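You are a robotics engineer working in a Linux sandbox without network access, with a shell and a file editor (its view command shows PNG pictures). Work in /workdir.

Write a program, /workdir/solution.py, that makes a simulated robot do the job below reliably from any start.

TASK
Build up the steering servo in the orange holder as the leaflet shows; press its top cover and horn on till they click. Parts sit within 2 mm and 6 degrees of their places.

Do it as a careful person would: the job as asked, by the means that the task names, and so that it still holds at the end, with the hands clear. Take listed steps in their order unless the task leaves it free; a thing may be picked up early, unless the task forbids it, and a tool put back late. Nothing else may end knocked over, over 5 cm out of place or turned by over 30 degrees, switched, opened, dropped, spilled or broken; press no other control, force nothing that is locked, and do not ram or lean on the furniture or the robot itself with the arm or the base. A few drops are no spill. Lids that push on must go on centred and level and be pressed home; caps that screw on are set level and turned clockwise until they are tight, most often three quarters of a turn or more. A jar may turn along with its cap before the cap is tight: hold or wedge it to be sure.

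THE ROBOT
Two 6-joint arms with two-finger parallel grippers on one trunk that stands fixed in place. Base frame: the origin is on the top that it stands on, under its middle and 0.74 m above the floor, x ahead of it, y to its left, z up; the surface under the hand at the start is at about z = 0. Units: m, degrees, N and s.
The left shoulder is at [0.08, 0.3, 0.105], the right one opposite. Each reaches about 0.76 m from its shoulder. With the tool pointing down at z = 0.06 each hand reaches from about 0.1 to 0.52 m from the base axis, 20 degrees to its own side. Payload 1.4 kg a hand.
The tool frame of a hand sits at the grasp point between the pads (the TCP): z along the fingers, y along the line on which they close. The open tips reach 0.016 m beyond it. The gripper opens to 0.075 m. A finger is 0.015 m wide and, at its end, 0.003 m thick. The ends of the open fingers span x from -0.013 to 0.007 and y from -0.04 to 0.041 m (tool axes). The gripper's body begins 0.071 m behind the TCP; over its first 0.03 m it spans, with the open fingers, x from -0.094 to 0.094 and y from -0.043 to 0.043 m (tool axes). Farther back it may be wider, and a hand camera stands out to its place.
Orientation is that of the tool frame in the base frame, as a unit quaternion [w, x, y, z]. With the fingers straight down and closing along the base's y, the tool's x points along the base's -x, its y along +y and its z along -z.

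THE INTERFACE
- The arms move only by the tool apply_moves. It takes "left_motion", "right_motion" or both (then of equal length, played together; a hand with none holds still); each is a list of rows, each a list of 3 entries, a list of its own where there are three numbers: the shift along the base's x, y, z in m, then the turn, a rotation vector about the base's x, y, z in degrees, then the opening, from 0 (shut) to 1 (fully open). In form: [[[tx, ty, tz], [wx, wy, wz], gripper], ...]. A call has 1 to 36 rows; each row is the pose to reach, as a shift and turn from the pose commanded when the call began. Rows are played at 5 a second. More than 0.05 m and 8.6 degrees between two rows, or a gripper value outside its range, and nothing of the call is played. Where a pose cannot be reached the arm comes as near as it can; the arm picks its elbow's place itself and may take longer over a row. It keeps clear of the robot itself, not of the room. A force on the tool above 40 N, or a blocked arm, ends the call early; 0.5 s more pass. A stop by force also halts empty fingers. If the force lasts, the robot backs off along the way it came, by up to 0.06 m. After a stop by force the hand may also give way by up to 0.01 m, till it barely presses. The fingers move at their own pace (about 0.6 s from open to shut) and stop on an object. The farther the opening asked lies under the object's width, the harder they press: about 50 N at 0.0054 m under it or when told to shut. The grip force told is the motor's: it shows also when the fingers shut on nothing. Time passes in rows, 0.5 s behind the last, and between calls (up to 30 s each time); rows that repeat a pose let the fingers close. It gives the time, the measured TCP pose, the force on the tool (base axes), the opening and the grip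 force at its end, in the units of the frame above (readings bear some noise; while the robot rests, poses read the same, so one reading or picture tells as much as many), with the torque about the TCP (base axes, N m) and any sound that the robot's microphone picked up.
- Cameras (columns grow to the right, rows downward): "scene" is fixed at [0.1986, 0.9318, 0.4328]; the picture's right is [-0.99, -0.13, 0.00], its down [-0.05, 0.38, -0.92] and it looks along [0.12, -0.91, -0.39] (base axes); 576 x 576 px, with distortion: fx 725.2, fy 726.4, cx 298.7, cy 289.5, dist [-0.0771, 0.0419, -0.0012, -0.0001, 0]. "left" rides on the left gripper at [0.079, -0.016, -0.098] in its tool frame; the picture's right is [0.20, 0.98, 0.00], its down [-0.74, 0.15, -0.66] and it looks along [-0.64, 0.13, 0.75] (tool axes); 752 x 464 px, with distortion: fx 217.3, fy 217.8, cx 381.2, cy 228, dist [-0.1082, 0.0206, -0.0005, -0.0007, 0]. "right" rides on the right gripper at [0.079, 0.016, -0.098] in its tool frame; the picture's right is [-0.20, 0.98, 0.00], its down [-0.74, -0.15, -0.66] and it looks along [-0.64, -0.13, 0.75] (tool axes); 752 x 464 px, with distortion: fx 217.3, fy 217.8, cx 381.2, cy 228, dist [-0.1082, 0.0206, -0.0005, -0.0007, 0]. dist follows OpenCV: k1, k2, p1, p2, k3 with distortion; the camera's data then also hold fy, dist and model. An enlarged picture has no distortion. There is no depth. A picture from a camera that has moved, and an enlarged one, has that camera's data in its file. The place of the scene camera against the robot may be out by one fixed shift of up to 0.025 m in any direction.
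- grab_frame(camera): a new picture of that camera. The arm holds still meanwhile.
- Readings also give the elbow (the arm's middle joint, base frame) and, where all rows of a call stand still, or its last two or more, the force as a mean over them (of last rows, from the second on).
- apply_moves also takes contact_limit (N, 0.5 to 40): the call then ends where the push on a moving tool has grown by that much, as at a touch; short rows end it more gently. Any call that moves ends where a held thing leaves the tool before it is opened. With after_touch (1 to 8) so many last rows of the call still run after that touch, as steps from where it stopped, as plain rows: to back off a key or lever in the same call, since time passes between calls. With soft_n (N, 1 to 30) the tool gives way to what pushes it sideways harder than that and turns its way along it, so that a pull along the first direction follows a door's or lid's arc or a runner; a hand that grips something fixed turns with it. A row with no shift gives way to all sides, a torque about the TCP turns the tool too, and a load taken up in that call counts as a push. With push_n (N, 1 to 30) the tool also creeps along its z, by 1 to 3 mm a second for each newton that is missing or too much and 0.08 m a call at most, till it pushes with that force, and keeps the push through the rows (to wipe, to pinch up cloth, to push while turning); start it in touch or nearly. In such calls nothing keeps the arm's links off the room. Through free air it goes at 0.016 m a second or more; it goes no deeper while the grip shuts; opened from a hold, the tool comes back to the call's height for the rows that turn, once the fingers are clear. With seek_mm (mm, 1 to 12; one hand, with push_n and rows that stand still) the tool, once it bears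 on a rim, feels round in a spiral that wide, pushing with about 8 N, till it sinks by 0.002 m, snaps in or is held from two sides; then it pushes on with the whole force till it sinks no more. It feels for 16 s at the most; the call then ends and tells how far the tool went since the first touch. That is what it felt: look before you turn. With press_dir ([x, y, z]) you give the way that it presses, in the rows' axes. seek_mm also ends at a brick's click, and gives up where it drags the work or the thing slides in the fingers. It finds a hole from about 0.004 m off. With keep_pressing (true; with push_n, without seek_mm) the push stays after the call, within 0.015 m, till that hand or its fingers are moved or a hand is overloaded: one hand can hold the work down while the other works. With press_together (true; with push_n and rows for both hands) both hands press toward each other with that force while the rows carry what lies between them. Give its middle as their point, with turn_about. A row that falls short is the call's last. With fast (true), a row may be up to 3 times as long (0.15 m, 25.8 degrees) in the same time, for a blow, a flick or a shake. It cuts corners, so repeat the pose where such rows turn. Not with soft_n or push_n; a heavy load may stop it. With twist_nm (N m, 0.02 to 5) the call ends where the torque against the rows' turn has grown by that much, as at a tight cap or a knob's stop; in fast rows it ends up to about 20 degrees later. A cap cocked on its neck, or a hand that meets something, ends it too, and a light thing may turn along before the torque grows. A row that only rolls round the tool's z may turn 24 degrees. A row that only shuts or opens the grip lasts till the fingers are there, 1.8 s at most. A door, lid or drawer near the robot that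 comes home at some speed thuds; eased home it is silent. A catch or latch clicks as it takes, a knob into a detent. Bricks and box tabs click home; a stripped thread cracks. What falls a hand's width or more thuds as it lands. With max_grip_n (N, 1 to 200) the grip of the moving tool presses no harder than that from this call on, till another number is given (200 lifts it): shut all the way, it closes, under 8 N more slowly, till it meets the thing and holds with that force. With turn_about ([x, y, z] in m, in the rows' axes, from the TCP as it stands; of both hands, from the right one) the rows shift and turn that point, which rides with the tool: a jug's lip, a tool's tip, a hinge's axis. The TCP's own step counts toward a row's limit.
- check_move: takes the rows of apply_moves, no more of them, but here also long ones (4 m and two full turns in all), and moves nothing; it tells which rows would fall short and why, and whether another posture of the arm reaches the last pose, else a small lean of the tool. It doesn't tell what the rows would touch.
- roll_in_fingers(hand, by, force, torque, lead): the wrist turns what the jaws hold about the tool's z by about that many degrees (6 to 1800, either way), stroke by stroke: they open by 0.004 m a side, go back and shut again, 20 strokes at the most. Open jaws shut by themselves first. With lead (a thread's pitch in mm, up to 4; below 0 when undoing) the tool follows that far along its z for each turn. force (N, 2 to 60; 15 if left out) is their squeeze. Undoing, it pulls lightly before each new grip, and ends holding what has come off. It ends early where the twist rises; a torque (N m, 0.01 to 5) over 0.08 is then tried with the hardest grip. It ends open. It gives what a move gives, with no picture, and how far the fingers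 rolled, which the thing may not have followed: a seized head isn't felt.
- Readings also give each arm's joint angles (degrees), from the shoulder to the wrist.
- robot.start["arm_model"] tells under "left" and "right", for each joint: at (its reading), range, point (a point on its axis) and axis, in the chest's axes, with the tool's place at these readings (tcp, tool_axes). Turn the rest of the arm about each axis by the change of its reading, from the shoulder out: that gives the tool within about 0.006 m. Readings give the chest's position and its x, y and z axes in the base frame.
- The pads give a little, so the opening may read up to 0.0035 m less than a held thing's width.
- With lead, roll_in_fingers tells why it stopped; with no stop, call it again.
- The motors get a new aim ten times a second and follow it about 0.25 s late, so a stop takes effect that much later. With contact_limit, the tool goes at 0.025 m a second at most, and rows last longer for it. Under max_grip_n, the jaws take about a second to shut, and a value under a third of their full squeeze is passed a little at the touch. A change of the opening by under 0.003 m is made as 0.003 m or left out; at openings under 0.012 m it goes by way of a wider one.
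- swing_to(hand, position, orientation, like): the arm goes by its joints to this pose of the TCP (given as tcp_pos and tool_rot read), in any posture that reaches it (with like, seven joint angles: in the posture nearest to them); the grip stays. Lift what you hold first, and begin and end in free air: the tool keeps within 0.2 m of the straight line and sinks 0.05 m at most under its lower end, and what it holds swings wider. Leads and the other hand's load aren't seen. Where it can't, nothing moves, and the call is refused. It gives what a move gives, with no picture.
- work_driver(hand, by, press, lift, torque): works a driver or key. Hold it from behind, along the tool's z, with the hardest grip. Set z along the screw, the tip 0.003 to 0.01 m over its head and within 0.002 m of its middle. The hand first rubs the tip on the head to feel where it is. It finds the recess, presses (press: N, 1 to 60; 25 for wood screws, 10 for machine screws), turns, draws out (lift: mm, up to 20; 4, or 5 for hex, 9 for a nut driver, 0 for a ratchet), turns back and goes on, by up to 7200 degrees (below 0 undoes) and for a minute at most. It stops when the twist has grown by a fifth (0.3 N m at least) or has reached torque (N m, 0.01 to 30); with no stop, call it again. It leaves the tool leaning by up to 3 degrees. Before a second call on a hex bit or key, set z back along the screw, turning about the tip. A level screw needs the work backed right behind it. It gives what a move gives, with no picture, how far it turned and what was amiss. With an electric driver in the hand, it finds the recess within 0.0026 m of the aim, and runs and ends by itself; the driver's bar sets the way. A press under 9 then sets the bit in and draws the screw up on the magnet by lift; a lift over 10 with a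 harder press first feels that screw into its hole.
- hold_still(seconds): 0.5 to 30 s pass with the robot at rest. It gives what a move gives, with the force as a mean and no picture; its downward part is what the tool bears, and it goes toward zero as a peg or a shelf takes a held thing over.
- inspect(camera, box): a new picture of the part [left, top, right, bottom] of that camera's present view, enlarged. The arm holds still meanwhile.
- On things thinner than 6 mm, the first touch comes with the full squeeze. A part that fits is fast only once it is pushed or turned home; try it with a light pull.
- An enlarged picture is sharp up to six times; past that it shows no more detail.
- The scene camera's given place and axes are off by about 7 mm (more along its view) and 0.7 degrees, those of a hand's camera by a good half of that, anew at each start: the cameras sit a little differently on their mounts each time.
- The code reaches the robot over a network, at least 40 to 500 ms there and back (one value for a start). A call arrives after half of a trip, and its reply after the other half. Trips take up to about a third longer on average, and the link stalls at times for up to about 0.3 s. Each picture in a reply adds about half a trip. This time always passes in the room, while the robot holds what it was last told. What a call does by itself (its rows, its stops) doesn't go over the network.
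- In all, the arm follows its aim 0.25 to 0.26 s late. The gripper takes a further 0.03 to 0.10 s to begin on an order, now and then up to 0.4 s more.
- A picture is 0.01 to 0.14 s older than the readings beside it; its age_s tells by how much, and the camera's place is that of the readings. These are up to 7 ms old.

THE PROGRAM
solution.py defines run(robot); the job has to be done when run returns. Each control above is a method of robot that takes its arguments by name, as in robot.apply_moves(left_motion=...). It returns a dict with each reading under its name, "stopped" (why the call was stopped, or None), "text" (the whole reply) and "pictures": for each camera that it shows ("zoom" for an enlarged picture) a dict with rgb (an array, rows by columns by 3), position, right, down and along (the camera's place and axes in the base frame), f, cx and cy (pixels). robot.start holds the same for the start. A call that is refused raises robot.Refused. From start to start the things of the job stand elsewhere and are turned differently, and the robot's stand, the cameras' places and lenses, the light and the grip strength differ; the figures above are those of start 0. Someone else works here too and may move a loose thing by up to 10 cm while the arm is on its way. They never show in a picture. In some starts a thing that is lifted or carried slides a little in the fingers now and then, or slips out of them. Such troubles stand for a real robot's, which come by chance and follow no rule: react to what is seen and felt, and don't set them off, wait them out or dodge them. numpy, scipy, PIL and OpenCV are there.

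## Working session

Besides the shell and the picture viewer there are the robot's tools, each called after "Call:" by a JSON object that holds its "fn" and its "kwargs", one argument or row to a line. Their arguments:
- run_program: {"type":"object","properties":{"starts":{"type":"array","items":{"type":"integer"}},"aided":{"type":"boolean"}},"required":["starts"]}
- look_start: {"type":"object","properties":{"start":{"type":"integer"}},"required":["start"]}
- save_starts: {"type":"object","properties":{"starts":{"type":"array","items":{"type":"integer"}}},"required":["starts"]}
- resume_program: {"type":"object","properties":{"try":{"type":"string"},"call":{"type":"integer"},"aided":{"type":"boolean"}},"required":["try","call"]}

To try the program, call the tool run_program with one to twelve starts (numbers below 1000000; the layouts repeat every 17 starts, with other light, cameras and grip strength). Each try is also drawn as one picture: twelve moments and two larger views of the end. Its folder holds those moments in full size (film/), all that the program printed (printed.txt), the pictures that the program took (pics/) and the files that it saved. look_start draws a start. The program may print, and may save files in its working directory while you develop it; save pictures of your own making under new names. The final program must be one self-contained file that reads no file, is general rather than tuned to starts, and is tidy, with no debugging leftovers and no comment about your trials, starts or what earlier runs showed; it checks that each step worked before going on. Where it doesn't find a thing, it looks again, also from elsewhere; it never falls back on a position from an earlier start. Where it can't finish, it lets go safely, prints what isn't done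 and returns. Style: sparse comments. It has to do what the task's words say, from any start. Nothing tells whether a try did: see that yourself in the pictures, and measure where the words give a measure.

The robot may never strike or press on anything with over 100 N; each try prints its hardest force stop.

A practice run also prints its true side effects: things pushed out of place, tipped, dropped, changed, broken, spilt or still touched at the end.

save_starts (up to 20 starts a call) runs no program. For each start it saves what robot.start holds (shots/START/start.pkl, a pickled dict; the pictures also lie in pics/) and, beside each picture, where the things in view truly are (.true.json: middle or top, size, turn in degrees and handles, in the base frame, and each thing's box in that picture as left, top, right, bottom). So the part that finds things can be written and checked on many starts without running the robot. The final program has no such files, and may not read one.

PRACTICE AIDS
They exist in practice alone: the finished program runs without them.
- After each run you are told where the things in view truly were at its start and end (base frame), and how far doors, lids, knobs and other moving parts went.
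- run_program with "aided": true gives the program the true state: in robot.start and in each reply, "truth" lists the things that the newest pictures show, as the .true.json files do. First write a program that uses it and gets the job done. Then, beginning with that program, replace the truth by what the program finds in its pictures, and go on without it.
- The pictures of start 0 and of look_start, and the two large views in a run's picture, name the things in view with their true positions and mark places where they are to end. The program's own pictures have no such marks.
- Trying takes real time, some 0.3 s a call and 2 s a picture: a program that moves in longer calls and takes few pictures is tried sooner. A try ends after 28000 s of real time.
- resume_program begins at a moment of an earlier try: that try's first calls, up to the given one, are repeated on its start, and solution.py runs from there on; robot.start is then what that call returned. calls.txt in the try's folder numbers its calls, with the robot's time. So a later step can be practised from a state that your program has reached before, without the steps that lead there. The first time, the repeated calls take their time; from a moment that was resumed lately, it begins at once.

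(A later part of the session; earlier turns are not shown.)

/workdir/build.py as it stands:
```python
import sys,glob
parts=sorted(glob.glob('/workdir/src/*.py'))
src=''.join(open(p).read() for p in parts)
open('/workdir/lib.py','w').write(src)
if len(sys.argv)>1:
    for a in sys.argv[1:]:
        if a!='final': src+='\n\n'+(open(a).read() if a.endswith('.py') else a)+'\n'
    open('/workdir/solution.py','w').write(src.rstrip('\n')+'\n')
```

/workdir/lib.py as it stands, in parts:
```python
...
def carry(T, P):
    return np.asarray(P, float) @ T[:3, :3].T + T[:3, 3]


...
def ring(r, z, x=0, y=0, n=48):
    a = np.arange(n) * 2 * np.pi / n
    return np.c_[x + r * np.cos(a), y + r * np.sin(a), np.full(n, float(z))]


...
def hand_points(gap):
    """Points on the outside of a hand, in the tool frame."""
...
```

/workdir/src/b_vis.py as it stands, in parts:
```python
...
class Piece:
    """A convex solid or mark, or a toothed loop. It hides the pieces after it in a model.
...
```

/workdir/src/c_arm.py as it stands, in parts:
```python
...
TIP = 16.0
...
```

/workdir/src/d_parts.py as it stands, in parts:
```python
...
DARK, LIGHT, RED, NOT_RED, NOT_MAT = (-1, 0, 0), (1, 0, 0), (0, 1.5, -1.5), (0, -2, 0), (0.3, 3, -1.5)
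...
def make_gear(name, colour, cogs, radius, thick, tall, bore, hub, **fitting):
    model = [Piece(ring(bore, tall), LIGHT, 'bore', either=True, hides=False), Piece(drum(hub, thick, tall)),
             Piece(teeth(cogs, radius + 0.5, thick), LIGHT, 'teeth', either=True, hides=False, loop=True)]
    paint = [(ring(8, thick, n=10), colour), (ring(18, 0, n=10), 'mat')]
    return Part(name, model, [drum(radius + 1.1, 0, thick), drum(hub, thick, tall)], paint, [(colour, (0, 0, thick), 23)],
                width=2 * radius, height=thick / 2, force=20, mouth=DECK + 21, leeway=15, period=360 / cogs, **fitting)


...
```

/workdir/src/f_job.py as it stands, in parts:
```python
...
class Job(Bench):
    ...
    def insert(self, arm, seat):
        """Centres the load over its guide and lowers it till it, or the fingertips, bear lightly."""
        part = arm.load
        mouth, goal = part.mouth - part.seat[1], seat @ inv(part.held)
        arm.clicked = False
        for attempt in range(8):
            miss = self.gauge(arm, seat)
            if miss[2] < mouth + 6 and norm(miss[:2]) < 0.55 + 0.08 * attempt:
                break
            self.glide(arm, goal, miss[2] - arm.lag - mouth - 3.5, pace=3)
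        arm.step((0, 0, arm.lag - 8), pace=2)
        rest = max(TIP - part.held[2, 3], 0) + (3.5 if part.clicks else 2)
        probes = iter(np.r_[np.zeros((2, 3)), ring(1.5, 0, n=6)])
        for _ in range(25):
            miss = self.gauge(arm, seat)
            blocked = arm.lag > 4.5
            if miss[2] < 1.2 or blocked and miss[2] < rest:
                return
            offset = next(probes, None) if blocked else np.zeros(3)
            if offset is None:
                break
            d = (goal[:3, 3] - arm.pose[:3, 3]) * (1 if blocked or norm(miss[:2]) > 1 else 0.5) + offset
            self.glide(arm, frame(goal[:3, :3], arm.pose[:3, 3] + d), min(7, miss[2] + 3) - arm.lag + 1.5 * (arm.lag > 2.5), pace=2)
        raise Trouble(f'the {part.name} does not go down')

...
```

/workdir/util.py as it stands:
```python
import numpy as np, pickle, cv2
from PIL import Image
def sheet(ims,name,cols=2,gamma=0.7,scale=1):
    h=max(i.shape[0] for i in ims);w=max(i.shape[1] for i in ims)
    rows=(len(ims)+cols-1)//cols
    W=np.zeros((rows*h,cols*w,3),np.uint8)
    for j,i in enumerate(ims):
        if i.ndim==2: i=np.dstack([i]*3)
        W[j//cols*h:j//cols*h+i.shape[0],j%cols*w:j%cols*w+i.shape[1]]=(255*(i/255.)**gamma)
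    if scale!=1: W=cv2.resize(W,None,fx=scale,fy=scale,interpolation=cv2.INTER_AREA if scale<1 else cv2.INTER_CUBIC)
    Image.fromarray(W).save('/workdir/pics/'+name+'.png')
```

```bash
cd /workdir; for s in 1 3 4; do echo == $s; grep -E "^(==|##|    (at|load|took|set|>>))" runs/017_start$s/log.txt | cut -c1-170 | sed -n '/plan white/,$p' | head -24; done; grep -E "^(==|##|    (at|load|took|set|>>))" runs/016_start0/log.txt | cut -c1-170 | sed -n '/white/,$p' | head -60
```

```text
== 1
== plan white gear (439.6,203.5,20.0 yaw -110.6 tilt 0.0) 16.7 left [-14.25  10.  ] call 57
    took [ 0.69  0.   12.71] gap 21.1 call 73
    load [ 1.17 -1.12 13.51] change [ 1.15 -0.22 -0.87  8.08 -0.75  3.93] f029 q=0.57 n=63 [bore:0.28 teeth:0.62] gap 21.1
    load [ 0.27  0.16 12.55] change [-1.29  0.82  1.02 -8.09  4.65  4.36] f031 q=0.96 n=90 [bore:0.88 teeth:0.97] gap 21.1
    at [-0.99 -0.37 33.52 -0.16  0.5   0.01] lag 2.4 [-1.   0.2  0.5] gap 21.1
    at [-0.26 -0.23 27.18 -0.25  0.37 -0.02] lag 2.5 [-1.5  2.   0.2] gap 21.1
    at [-0.28 -0.2  27.21 -0.3   0.32 -0.03] lag 2.8 [-1.  -0.6 -0.2] gap 21.1
    at [ 0.26 -0.13 26.2  -0.32  0.13 -0.12] lag 1.8 [ 0.9 -0.7  0. ] gap 21.1
    at [ 0.49 -0.15 20.37 -0.27  0.31 -0.05] lag 2.1 [-0.3  0.   0.7] gap 21.1
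    at [ 0.02 -0.15 15.38 -0.32  0.32 -0.03] lag 2.1 [-0.3 -0.3  0.8] gap 21.1
    at [-0.38 -0.14 10.46 -0.38  0.22  0.03] lag 2.2 [-0.5  0.  -0.9] gap 21.1
    at [-0.54 -0.01  6.19 -0.43  0.25 -0.04] lag 2.5 [-0.8 -0.1  2.5] gap 21.1
    at [-0.62 -0.18  6.16 -0.39  0.34  0.08] lag 8.6 [ 1.2 -0.9  6.5] gap 21.1
    at [-0.57 -0.05  6.01 -0.56  0.79  0.08] lag 8.5 [ 0.2 -0.4  4.6] gap 21.1
    at [-0.59 -0.2   6.   -0.33  0.49 -0.41] lag 8.3 [-1.   0.8  4. ] gap 21.1
    at [-0.85 -0.2   6.23 -0.07 -0.28 -0.11] lag 8.5 [-1.8  0.7  3.6] gap 21.1
    at [-0.85 -0.29  6.32  0.02 -0.3  -0.12] lag 8.6 [-1.3 -1.6  4. ] gap 21.1
    at [-0.7  -0.26  6.23 -0.04  0.08 -0.11] lag 8.6 [-0.8 -0.8  3.9] gap 21.1
    at [-0.71 -0.31  6.16  0.03  0.3  -0.11] lag 8.5 [ 0.7 -1.3  4.9] gap 21.1
    at [-0.69 -0.25  6.1  -0.01  0.59 -0.15] lag 8.6 [-0.7 -0.6  3.1] gap 21.1
    at [-0.71 -0.21  6.07 -0.02  0.59  0.02] lag 8.4 [-0.3  0.3  4. ] gap 21.1
## the white gear does not go down
    load [ 0.42  0.13 12.34] change [ 0.01 -0.18  0.18 -0.09  0.03 -0.04] f049 q=0.94 n=88 [bore:0.88 teeth:0.95] gap 21.1
    load [ 0.51  0.1  12.22] change [ 0.02 -0.11  0.1   0.24 -0.12 -0.1 ] f051 q=0.89 n=84 [bore:1.00 teeth:0.87] gap 21.1
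== 3
== plan white gear (420.6,220.3,20.0 yaw -130.0 tilt 0.0) 16.5 left [-12.47  10.  ] call 100
    took [ 2.35  0.   14.38] gap 20.9 call 114
    load [ 2.63 -0.17 14.15] change [ 0.3  -0.2   0.18  1.66 -3.66 -0.41] f038 q=0.83 n=76 [bore:0.94 teeth:0.80] gap 20.9
    load [ 2.36 -0.09 14.49] change [-0.24  0.24 -0.28  0.01 -0.03  0.08] f040 q=0.88 n=83 [bore:0.82 teeth:0.90] gap 20.9
    at [-0.69 -1.55 31.59 -0.14  0.18 -0.  ] lag 0.1 [ 0.3  0.4 -0.2] gap 20.9
    at [ 0.54 -0.47 24.   -0.06  0.07 -0.03] lag -0.4 [0.4 0.4 0.8] gap 20.9
    at [ 0.38  0.14 23.94 -0.06  0.08 -0.04] lag -0.6 [ 0.1  1.2 -0.1] gap 20.9
    at [ 0.01  0.56 15.17 -0.16  0.25  0.09] lag -0.8 [0.9 0.2 0. ] gap 20.9
    at [-0.2   0.72  8.02 -0.09  0.01  0.2 ] lag -0.0 [ 0.5 -0.3  0.4] gap 20.9
    at [-0.38  0.67  4.61 -0.09  0.05  0.21] lag 3.4 [ 0.8 -0.5  2.4] gap 20.9
    at [-0.31  0.64  4.39 -0.08  0.42  0.27] lag 8.2 [ 0.9 -0.5  6. ] gap 20.9
    at [-0.31  0.58  4.46 -0.09  0.44  0.27] lag 8.5 [0.3 0.1 5.9] gap 20.9
    at [-0.35  0.56  4.57 -0.2   0.6   0.27] lag 8.5 [-0.2 -0.2  6. ] gap 20.9
    at [-0.34  0.53  4.62 -0.19  0.61  0.25] lag 8.5 [-2.2 -0.1  5.3] gap 20.9
    at [-0.33  0.48  4.63  0.31  0.83  0.19] lag 8.4 [-2.2 -1.1  5.6] gap 20.9
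    at [-0.33  0.49  4.66  0.23  0.86 -0.09] lag 8.6 [-2.  -0.8  5.2] gap 20.9
    at [-0.43  0.36  4.52  0.09  0.1  -0.24] lag 8.5 [-1.2  0.   3.4] gap 20.9
    at [-0.41  0.26  4.45  0.09  0.12 -0.2 ] lag 8.5 [ 0.6 -0.1  5.6] gap 20.9
    at [-0.4   0.19  4.44  0.1   0.14 -0.18] lag 8.5 [-0.9  0.   5.4] gap 20.9
## the white gear does not go down
    load [ 2.36 -0.1  14.48] change [ 0.01  0.01  0.01 -0.04  0.06 -0.08] f056 q=0.85 n=79 [bore:0.82 teeth:0.86] gap 20.9
    load [ 2.4  -0.1  14.44] change [ 0.02 -0.04  0.04 -0.05 -0.02 -0.07] f058 q=0.87 n=81 [bore:0.76 teeth:0.89] gap 20.9
    at [-0.58 -0.96 32.68 -0.19  0.32 -0.04] lag 1.4 [0.2 1.2 0.1] gap 20.9
    at [ 0.04 -0.78 25.55 -0.1   0.26 -0.08] lag 1.3 [ 1.9 -1.1  1. ] gap 20.9
== 4
== plan white gear (463.9,297.3,20.0 yaw -144.4 tilt 0.0) 14.7 left [-0.38 20.  ] call 61
    took [ 1.9   0.   12.58] gap 20.8 call 73
    load [ 1.05  0.13 12.69] change [-0.75  0.39  0.19 -1.35  1.11 -0.26] f028 q=0.79 n=62 [bore:0.88 teeth:0.77] gap 20.8
    load [ 1.04  0.14 12.71] change [-0.02  0.01 -0.02 -0.14  0.14  0.1 ] f030 q=0.79 n=62 [bore:1.00 teeth:0.74] gap 20.8
    at [-0.28 -1.14 32.39 -0.02 -0.29  0.05] lag 1.6 [ 0.  -0.4  0.4] gap 20.8
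    at [ 0.08  0.88 27.02 -0.02 -0.3   0.13] lag 2.5 [-0.6  0.4  0.3] gap 20.8
    at [-0.12 -0.28 25.08 -0.2  -0.31  0.15] lag 0.6 [1.1 0.7 0.6] gap 20.8
    at [ 0.01 -0.32 17.7  -0.4  -0.26  0.19] lag 0.7 [-2.3  1.8 -0.2] gap 20.8
    at [ 0.03 -0.01 12.4  -0.1  -0.33  0.2 ] lag 1.8 [ 0.5 -0.1  0.3] gap 20.8
    at [ 0.    0.13  7.55 -0.3  -0.31  0.03] lag 2.1 [ 1.5 -0.7  0.5] gap 20.8
    at [ 0.04  0.13  6.79 -0.15 -0.33 -0.01] lag 6.1 [ 0.  -1.1  4.9] gap 20.8
    at [ 0.03  0.17  6.8  -0.06 -0.39 -0.04] lag 8.5 [-0.4 -0.5  6.8] gap 20.8
    at [ 0.07  0.19  6.78  0.03 -0.34 -0.06] lag 8.4 [ 0.1 -0.6  6.3] gap 20.8
    at [ 0.06  0.2   6.8   0.04 -0.35 -0.07] lag 8.5 [-0.5  0.2  5.2] gap 20.8
    at [ 0.09  0.21  6.81  0.03 -0.35 -0.25] lag 8.6 [-1.1 -0.8  5.3] gap 20.8
    at [ 0.12  0.15  6.95  0.44 -0.46 -0.29] lag 8.7 [ 1.9 -1.2  5.1] gap 20.8
    at [ 0.09  0.15  7.01  0.71 -0.44 -0.24] lag 8.3 [-2.   0.4  4.4] gap 20.8
    at [0.05 0.24 6.87 0.3  0.07 0.23] lag 8.2 [-1.6  0.7  4.1] gap 20.8
    at [0.04 0.26 6.83 0.12 0.12 0.27] lag 8.5 [-1.5  0.9  4. ] gap 20.8
## the white gear does not go down
    load [ 0.92  0.15 12.84] change [-0.13  0.08 -0.08  0.16 -0.01 -0.16] f046 q=0.81 n=63 [bore:1.00 teeth:0.76] gap 20.8
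    load [ 0.9   0.15 12.86] change [-0.01  0.02 -0.01  0.05 -0.02 -0.12] f048 q=0.77 n=59 [bore:1.00 teeth:0.70] gap 20.8
    at [ 1.24 -0.54 31.5   0.08  0.03 -0.01] lag 0.4 [-1.4  0.8 -0.4] gap 20.8
    at [ 0.07  0.69 27.39  0.27  0.08 -0.05] lag 3.1 [-0.7 -0.4 -0.1] gap 20.8grep: runs/016_start0/log.txt: No such file or directory
```

```bash
cd /workdir; ls runs/017_start2 | grep -v "^f[0-9]" ; ls runs/017_start2/pics | head -5;  ls runs/017_start2/film; cat runs/017_start2/printed.txt; cat v.py; cat dev.py | head -60
```

```text
calls.txt
film
film.png
log.txt
pics
printed.txt
solution.py
states.pkl
000_left.json
000_left.png
000_right.json
000_right.png
000_scene.json
00_0s.png
01_27s.png
02_51s.png
03_69s.png
04_92s.png
05_120s.png
06_150s.png
07_186s.png
08_231s.png
09_272s.png
10_337s.png
11_409s.png
the white gear does not go down
the white gear does not go down
the white gear does not go down
the white gear does not go down
the white gear does not go down
the white gear does not go down
the white gear does not go down
the white gear does not go down
gave up
Not done: white gear, brass gear, black gear, output gear, ball bearing, top cover, dust seal, horn
from dev import *
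import sys
P=[];o={}
for a in sys.argv[1:]:
    if '=' in a: k,v=a.split('=');o[k]=eval(v)
    elif '_' in a: run=a
    else: P.append(f'runs/{run}/f{int(a):03d}.pkl')
fits(P,**o)
from lib import *
from util import *
import json,glob,pickle
np.set_printoptions(precision=2,suppress=True,linewidth=170)
def loadpic(path):
    d=json.load(open(path[:-4]+'.json'));d['rgb']=np.array(Image.open(path).convert('RGB'));return d
def draw(shot,T,model,crop=True,S=1,im=None,gamma=.7):
    if im is None:
        im=(255*(shot.rgb/255.)**gamma).astype(np.uint8)
        im=cv2.resize(im,None,fx=S,fy=S,interpolation=cv2.INTER_CUBIC)
    outs=seek_edges(shot,T,model,3)
    for o in outs:
        for uv,off,w in zip(o['uv'],o['off'],o['w']):
            c=(0,255,255) if abs(off)<1.5 and w>.1 else (255,0,255)
            cv2.circle(im,tuple(np.round(((uv+.5)*S-.5)*16).astype(int).tolist()),12,c,-1,cv2.LINE_AA,4)
    for p in shot.hidden: cv2.polylines(im,[np.int32(np.clip(p*S,-5e3,5e3))],True,(255,255,0))
    if crop and outs:
        uv=np.concatenate([o['uv'] for o in outs])*S;a=np.maximum(uv.min(0)-15*S,0).astype(int);b=(uv.max(0)+15*S).astype(int)
        im=im[a[1]:b[1],a[0]:b[0]]
    return im
def fitsize(im,n):
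    s=n/max(im.shape[:2]);return cv2.resize(im,None,fx=s,fy=s,interpolation=cv2.INTER_AREA if s<1 else cv2.INTER_CUBIC)
def label(im,t):
    im=np.ascontiguousarray(im);cv2.putText(im,t,(3,14),0,.45,(255,255,255),1,cv2.LINE_AA);return im
from scipy.spatial import cKDTree
def bundle(views,mk,dims,free,reaches=(6,4,3,2,2),sig=3,ps=(3,3,3,3,3,3)):
    dims=dict(dims);d0=np.array([dims[k] for k in free]);Ts=[T for s,T in views];T0=list(Ts)
    for reach in reaches:
        n=len(free);Js=[];offs=[];ws=[];names=[]
        M=mk(dims);Ms=[mk({**dims,k:dims[k]+.01}) for k in free]
        for v,(s,_) in enumerate(views):
            T=Ts[v]
            for o in seek_edges(s,T,M,reach):
                k=M.index(o['piece']);P=M[k].P
                if M[k].loop: idx=cKDTree((P+np.roll(P,-1,0))/2).query(o['X'])[1];a,b,t=idx,(idx+1)%len(P),.5
                else:
                    i,_=s.hull(T,P);A=P[i];E=np.roll(A,-1,0)-A
                    tt=np.clip(((o['X'][:,None]-A)*E).sum(2)/((E*E).sum(1)+1e-12),0,1);j=norm(A+E*tt[...,None]-o['X'][:,None],axis=2).argmin(1)
                    a,b,t=i[j],np.roll(i,-1)[j],tt[np.arange(len(j)),j][:,None]
                J=np.zeros((len(o['X']),n+6*len(views)))
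                for i,m in enumerate(Ms):
                    D=m[k].P-P;J[:,i]=((s.project(T,o['X']+D[a]*(1-t)+D[b]*t)-o['uv'])*o['N']).sum(1)/.01
                for i,d in enumerate(np.eye(6)*.01): J[:,n+6*v+i]=((s.project(nudge(T,d),o['X'])-o['uv'])*o['N']).sum(1)/.01
                Js.append(J);offs.append(o['off']);ws.append(o['w']);names+= [o['piece'].name or str(k)]*len(J)
        J=np.concatenate(Js);off=np.concatenate(offs);w0=np.concatenate(ws);x=np.zeros(J.shape[1]);names=np.array(names)
        pr=np.r_[np.full(n,1/sig**2),np.tile(np.array(ps,float)**-2,len(views))];e=np.r_[np.array([dims[k] for k in free])-d0,np.concatenate([twist(inv(a)@b) for a,b in zip(T0,Ts)])]
        for c in np.geomspace(reach,max(reach/4,.6),8):
            w=w0/(1+((off-J@x)/c)**2)**2/c**2;H=J.T@(J*w[:,None])+np.diag(pr);x=np.linalg.solve(H,J.T@(w*off)-pr*e)
        for i,k in enumerate(free): dims[k]+=x[i]
        Ts=[nudge(T,x[n+6*v:n+6*v+6]) for v,T in enumerate(Ts)]
    sd=np.sqrt(np.diag(np.linalg.inv(H)))
    print(' '.join(f'{k}={dims[k]:.2f}({sd[i]:.2f})' for i,k in enumerate(free)))
    r=off-J@x
    print(' '.join(f'{k}:{np.mean((abs(r[names==k])<1.2)&(w0[names==k]>.1)):.2f}/{np.median(abs(r[names==k])):.2f}' for k in np.unique(names)))
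    return dims,Ts
def loadfit(path):
    d=pickle.load(open(path,'rb'));s=Shot.__new__(Shot);s.__dict__.update(d['shot']);s.rgb=cv2.imdecode(d['png'],1)
    r, g, b = cv2.split(cv2.GaussianBlur(s.rgb.astype(np.float32), (0, 0), 0.7));t = r + g + b + 30
    s.ch = np.dstack([np.log(t), (r - g) / t, (g - b) / t]);d['shot']=s
    M=[]
```

```bash
cd /workdir; cut -c1-190 runs/017_start1/log.txt | sed -n '/plan white/,$p' | head -22; echo ...; cut -c1-190 runs/017_start1/log.txt | tail -8; grep -E "^    load" runs/017_start1/log.txt | cut -c1-170; tail -8 runs/017_start1/calls.txt | cut -c1-250
```

```text
== plan white gear (439.6,203.5,20.0 yaw -110.6 tilt 0.0) 16.7 left [-14.25  10.  ] call 57
  l peg block ok (485.5,252.1,1.1 yaw -110.3 tilt 0.6) f023 q=0.98 n=181 [slab:0.98]
  l white gear ok (440.7,211.8,20.0 yaw -110.4 tilt 0.2) f024 q=0.99 n=171 [bore:1.00 teeth:0.99]
  l white gear ok (440.7,211.4,20.7 yaw -110.3 tilt 0.4) f025 q=0.96 n=157 [bore:1.00 teeth:0.96]
  l white gear ok (440.1,211.7,19.5 yaw -110.4 tilt 0.2) f026 q=0.95 n=154 [bore:1.00 teeth:0.94]
  l white gear ok (439.8,210.5,20.0 yaw -110.5 tilt 0.1) f027 q=0.96 n=155 [bore:1.00 teeth:0.96]
  l white gear ok (439.8,210.3,19.9 yaw -110.5 tilt 0.2) f028 q=0.97 n=156 [bore:1.00 teeth:0.97]
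    took [ 0.69  0.   12.71] gap 21.1 call 73
    load [ 1.17 -1.12 13.51] change [ 1.15 -0.22 -0.87  8.08 -0.75  3.93] f029 q=0.57 n=63 [bore:0.28 teeth:0.62] gap 21.1
  l holder ok (308.8,97.7,-0.1 yaw -136.3 tilt 0.3) f030 q=0.99 n=378 [frame:1.00 plate:1.00 rim:0.96 screws:0.98]
    load [ 0.27  0.16 12.55] change [-1.29  0.82  1.02 -8.09  4.65  4.36] f031 q=0.96 n=90 [bore:0.88 teeth:0.97] gap 21.1
  l holder ok (308.6,100.1,-0.2 yaw -136.1 tilt 0.3) f032 q=0.99 n=391 [frame:1.00 plate:1.00 rim:0.88 screws:0.98]
    at [-0.99 -0.37 33.52 -0.16  0.5   0.01] lag 2.4 [-1.   0.2  0.5] gap 21.1
  l holder ok (309.4,98.9,-0.2 yaw -136.2 tilt 0.4) f033 q=0.98 n=437 [frame:1.00 plate:1.00 rim:0.92 screws:0.91]
    at [-0.26 -0.23 27.18 -0.25  0.37 -0.02] lag 2.5 [-1.5  2.   0.2] gap 21.1
  l holder ok (308.8,99.1,0.1 yaw -136.3 tilt 0.2) f034 q=0.98 n=439 [frame:1.00 plate:1.00 rim:0.93 screws:0.91]
    at [-0.28 -0.2  27.21 -0.3   0.32 -0.03] lag 2.8 [-1.  -0.6 -0.2] gap 21.1
  l holder ok (308.5,99.3,0.2 yaw -136.5 tilt 0.1) f035 q=0.99 n=393 [frame:1.00 plate:1.00 rim:0.92 screws:0.95]
    at [ 0.26 -0.13 26.2  -0.32  0.13 -0.12] lag 1.8 [ 0.9 -0.7  0. ] gap 21.1
  l holder ok (309.1,99.0,-0.2 yaw -136.4 tilt 0.2) f036 q=0.98 n=431 [frame:1.00 plate:1.00 rim:0.96 screws:0.88]
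    at [ 0.49 -0.15 20.37 -0.27  0.31 -0.05] lag 2.1 [-0.3  0.   0.7] gap 21.1
  l holder ok (309.1,99.4,0.1 yaw -136.3 tilt 0.2) f037 q=0.97 n=380 [frame:1.00 plate:1.00 rim:0.90 screws:0.84]
...
  l holder ok (309.3,99.3,0.1 yaw -136.3 tilt 0.1) f178 q=0.96 n=348 [frame:1.00 plate:0.99 rim:0.85 screws:0.78]
    at [ 0.08 -0.65  6.08 -0.32 -0.34  0.13] lag 8.5 [-0.9  0.1  3.9] gap 20.9
## the white gear does not go down
## gave up
    >> call 368 ['stopped in row 9 (left hand): the held thing left the tool; the commanded pose is now the measured one'] [0.2202, -0.0079, 0.025] 0.0082
  ! set_down the white gear slipped out of the fingers f178 q=0.96 n=348 [frame:1.00 plate:0.99 rim:0.85 screws:0.78]
## the white gear slipped out of the fingers
## Not done: white gear, brass gear, black gear, output gear, ball bearing, top cover, dust seal, horn
    load [ 1.58  1.   38.49] change [ 0.05  1.01  0.79  0.27 -0.29  0.68] f012 q=0.67 n=134 [body:0.58 foot:0.75 motor:0.84 pins:0.55] gap 31.6
    load [ 1.93  1.06 37.04] change [-0.34  0.07  1.45  0.55 -0.57  0.11] f014 q=0.86 n=164 [body:0.90 foot:0.75 motor:1.00 pins:0.40] gap 31.6
    load [ 1.17 -1.12 13.51] change [ 1.15 -0.22 -0.87  8.08 -0.75  3.93] f029 q=0.57 n=63 [bore:0.28 teeth:0.62] gap 21.1
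    load [ 0.27  0.16 12.55] change [-1.29  0.82  1.02 -8.09  4.65  4.36] f031 q=0.96 n=90 [bore:0.88 teeth:0.97] gap 21.1
    load [ 0.42  0.13 12.34] change [ 0.01 -0.18  0.18 -0.09  0.03 -0.04] f049 q=0.94 n=88 [bore:0.88 teeth:0.95] gap 21.1
    load [ 0.51  0.1  12.22] change [ 0.02 -0.11  0.1   0.24 -0.12 -0.1 ] f051 q=0.89 n=84 [bore:1.00 teeth:0.87] gap 21.1
    load [ 0.57  0.09 12.16] change [ 0.01 -0.07  0.06  0.04 -0.14 -0.1 ] f066 q=0.87 n=82 [bore:1.00 teeth:0.84] gap 21.1
    load [ 0.52  0.1  12.22] change [-0.01  0.06 -0.06 -0.02  0.04  0.04] f068 q=0.87 n=82 [bore:1.00 teeth:0.84] gap 21.1
    load [ 0.63  0.1  12.09] change [-0.01 -0.13  0.11 -0.05  0.02  0.02] f085 q=0.94 n=88 [bore:1.00 teeth:0.92] gap 21.1
    load [ 0.61  0.08 12.12] change [ 0.02  0.03 -0.02  0.01 -0.1  -0.09] f087 q=0.84 n=79 [bore:1.00 teeth:0.81] gap 21.1
    load [ 0.6   0.09 12.14] change [-0.01  0.01 -0.02  0.01 -0.07 -0.05] f103 q=0.88 n=82 [bore:1.00 teeth:0.86] gap 20.9
    load [ 0.59  0.07 12.14] change [ 0.01  0.01 -0.    0.08 -0.01 -0.05] f105 q=0.85 n=79 [bore:1.00 teeth:0.82] gap 20.9
    load [ 0.69  0.08 12.35] change [ 0.01 -0.06 -0.22  3.79 -0.84  8.  ] f121 q=0.86 n=89 [bore:1.00 teeth:0.83] gap 20.9
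    load [ 0.7   0.07 12.31] change [ 0.   -0.02  0.04  0.05  0.03 -0.02] f123 q=0.86 n=89 [bore:1.00 teeth:0.83] gap 20.9
    load [ 0.72  0.1  12.3 ] change [-0.03 -0.01  0.01  0.02  0.18  0.04] f140 q=0.74 n=77 [bore:1.00 teeth:0.69] gap 20.9
    load [ 0.65  0.08 12.37] change [ 0.04  0.07 -0.06  0.11 -0.22 -0.15] f142 q=0.86 n=89 [bore:1.00 teeth:0.83] gap 20.9
    load [ 0.63  0.08 12.4 ] change [ 0.    0.02 -0.03  0.02 -0.02 -0.08] f159 q=0.78 n=81 [bore:1.00 teeth:0.74] gap 20.9
    load [ 0.62  0.07 12.4 ] change [ 0.01  0.01 -0.    0.05 -0.12 -0.05] f161 q=0.89 n=93 [bore:1.00 teeth:0.86] gap 20.9
361 301.9 s apply_moves
362 302.0 s inspect
363 303.1 s apply_moves
364 303.2 s inspect
365 305.1 s apply_moves
366 307.6 s apply_moves
367 307.7 s grab_frame
368 310.4 s apply_moves
```

```bash
cd /workdir; python3 v.py 017_start1 28 29 31 49 n=480
```

```text
(no output)
```

```bash
cd /workdir; for s in 1 2 3 4; do stat -c '%y %n' runs/017_start$s/log.txt runs/017_start$s/solution.py runs/017_start$s/film.png; done; stat -c '%y %n' solution.py; ls runs/017_start1/pics | wc -l; du -sh runs; df -h . | tail -1; ls runs/017_start1 | head -20
```

```text
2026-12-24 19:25:32.959580592 +0000 runs/017_start1/log.txt
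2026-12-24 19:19:25.917296159 +0000 runs/017_start1/solution.py
1970-01-01 00:00:00.000000000 +0000 runs/017_start1/film.png
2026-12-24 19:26:07.305761484 +0000 runs/017_start2/log.txt
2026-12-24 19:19:25.399085449 +0000 runs/017_start2/solution.py
1970-01-01 00:00:00.000000000 +0000 runs/017_start2/film.png
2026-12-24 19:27:00.767584296 +0000 runs/017_start3/log.txt
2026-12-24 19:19:26.118316443 +0000 runs/017_start3/solution.py
1970-01-01 00:00:00.000000000 +0000 runs/017_start3/film.png
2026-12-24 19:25:24.303580227 +0000 runs/017_start4/log.txt
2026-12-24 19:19:25.707015389 +0000 runs/017_start4/solution.py
1970-01-01 00:00:00.000000000 +0000 runs/017_start4/film.png
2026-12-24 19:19:12.754223854 +0000 solution.py
380
1.3G	runs
/dev/vda        252G  2.7G   79G   4% /
calls.txt
f001.pkl
f002.pkl
f003.pkl
f004.pkl
f005.pkl
f006.pkl
f007.pkl
f008.pkl
f009.pkl
f010.pkl
f011.pkl
f012.pkl
f013.pkl
f014.pkl
f015.pkl
f016.pkl
f017.pkl
f018.pkl
f019.pkl
```

View /workdir/pics/a.png

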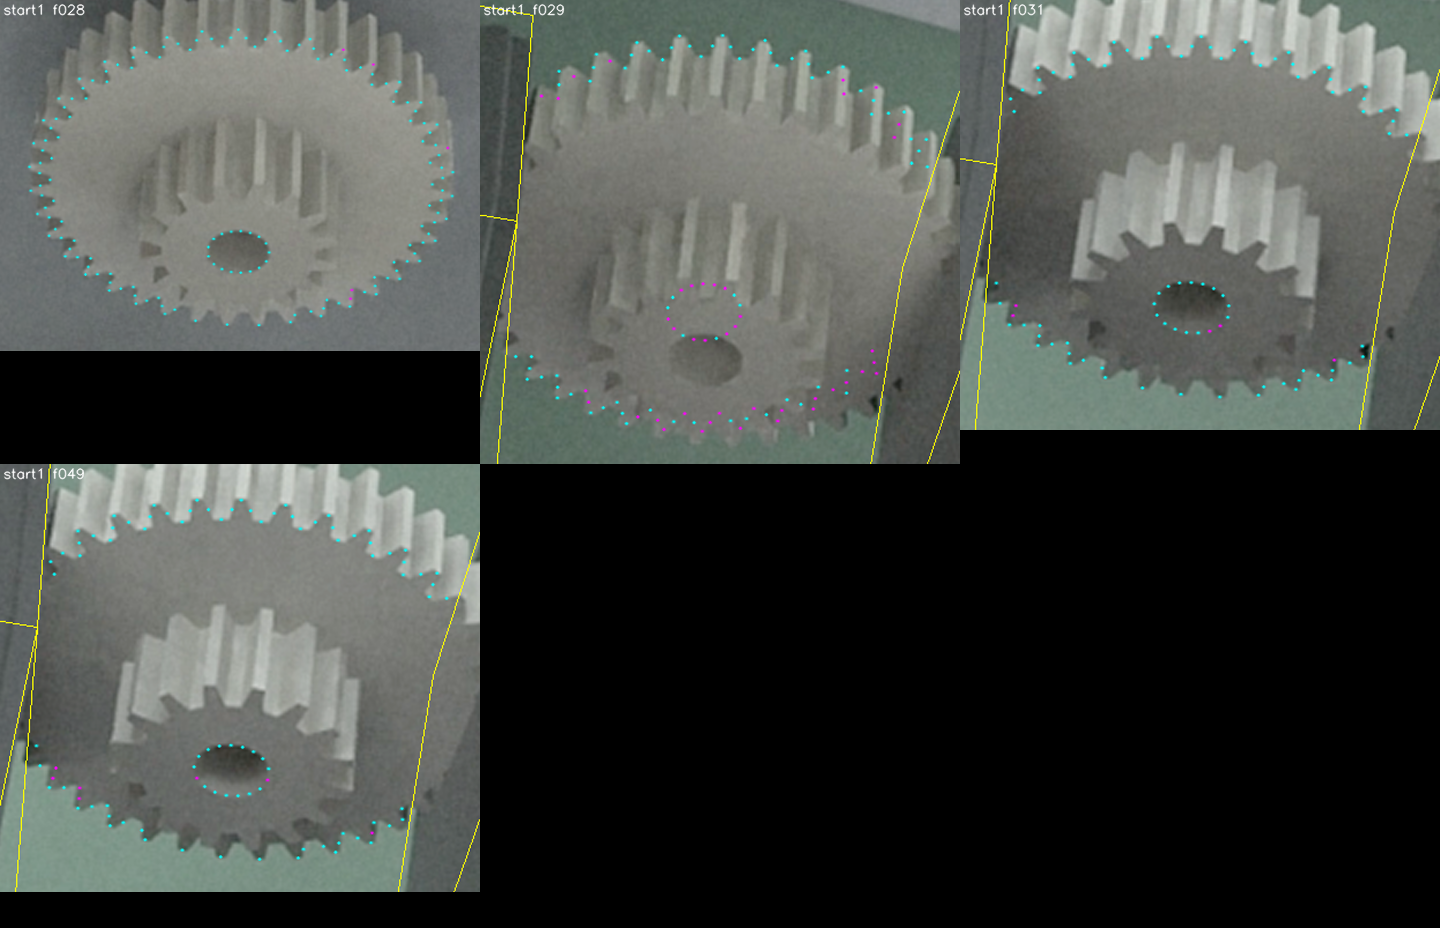

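```bash
cd /workdir; python3 - <<'E'
import re
p='src/f_job.py';s=open(p).read()
s=s.replace("rest = max(TIP - part.held[2, 3], 0) + (3.5 if part.clicks else 2)","rest = max(-carry(inv(part.held), hand_points(0))[:, 2].min(), 0) + 3.5")
open(p,'w').write(s)
p='src/d_parts.py';s=open(p).read()
s=s.replace("model = [Piece(ring(bore, tall), LIGHT, 'bore', either=True, hides=False), Piece","model = [Piece(ring(bore, tall), LIGHT, 'bore', either=True, hides=False, weight=2), Piece")
open(p,'w').write(s)
E
python3 build.py x/trace.py
```

```text
(no output)
```

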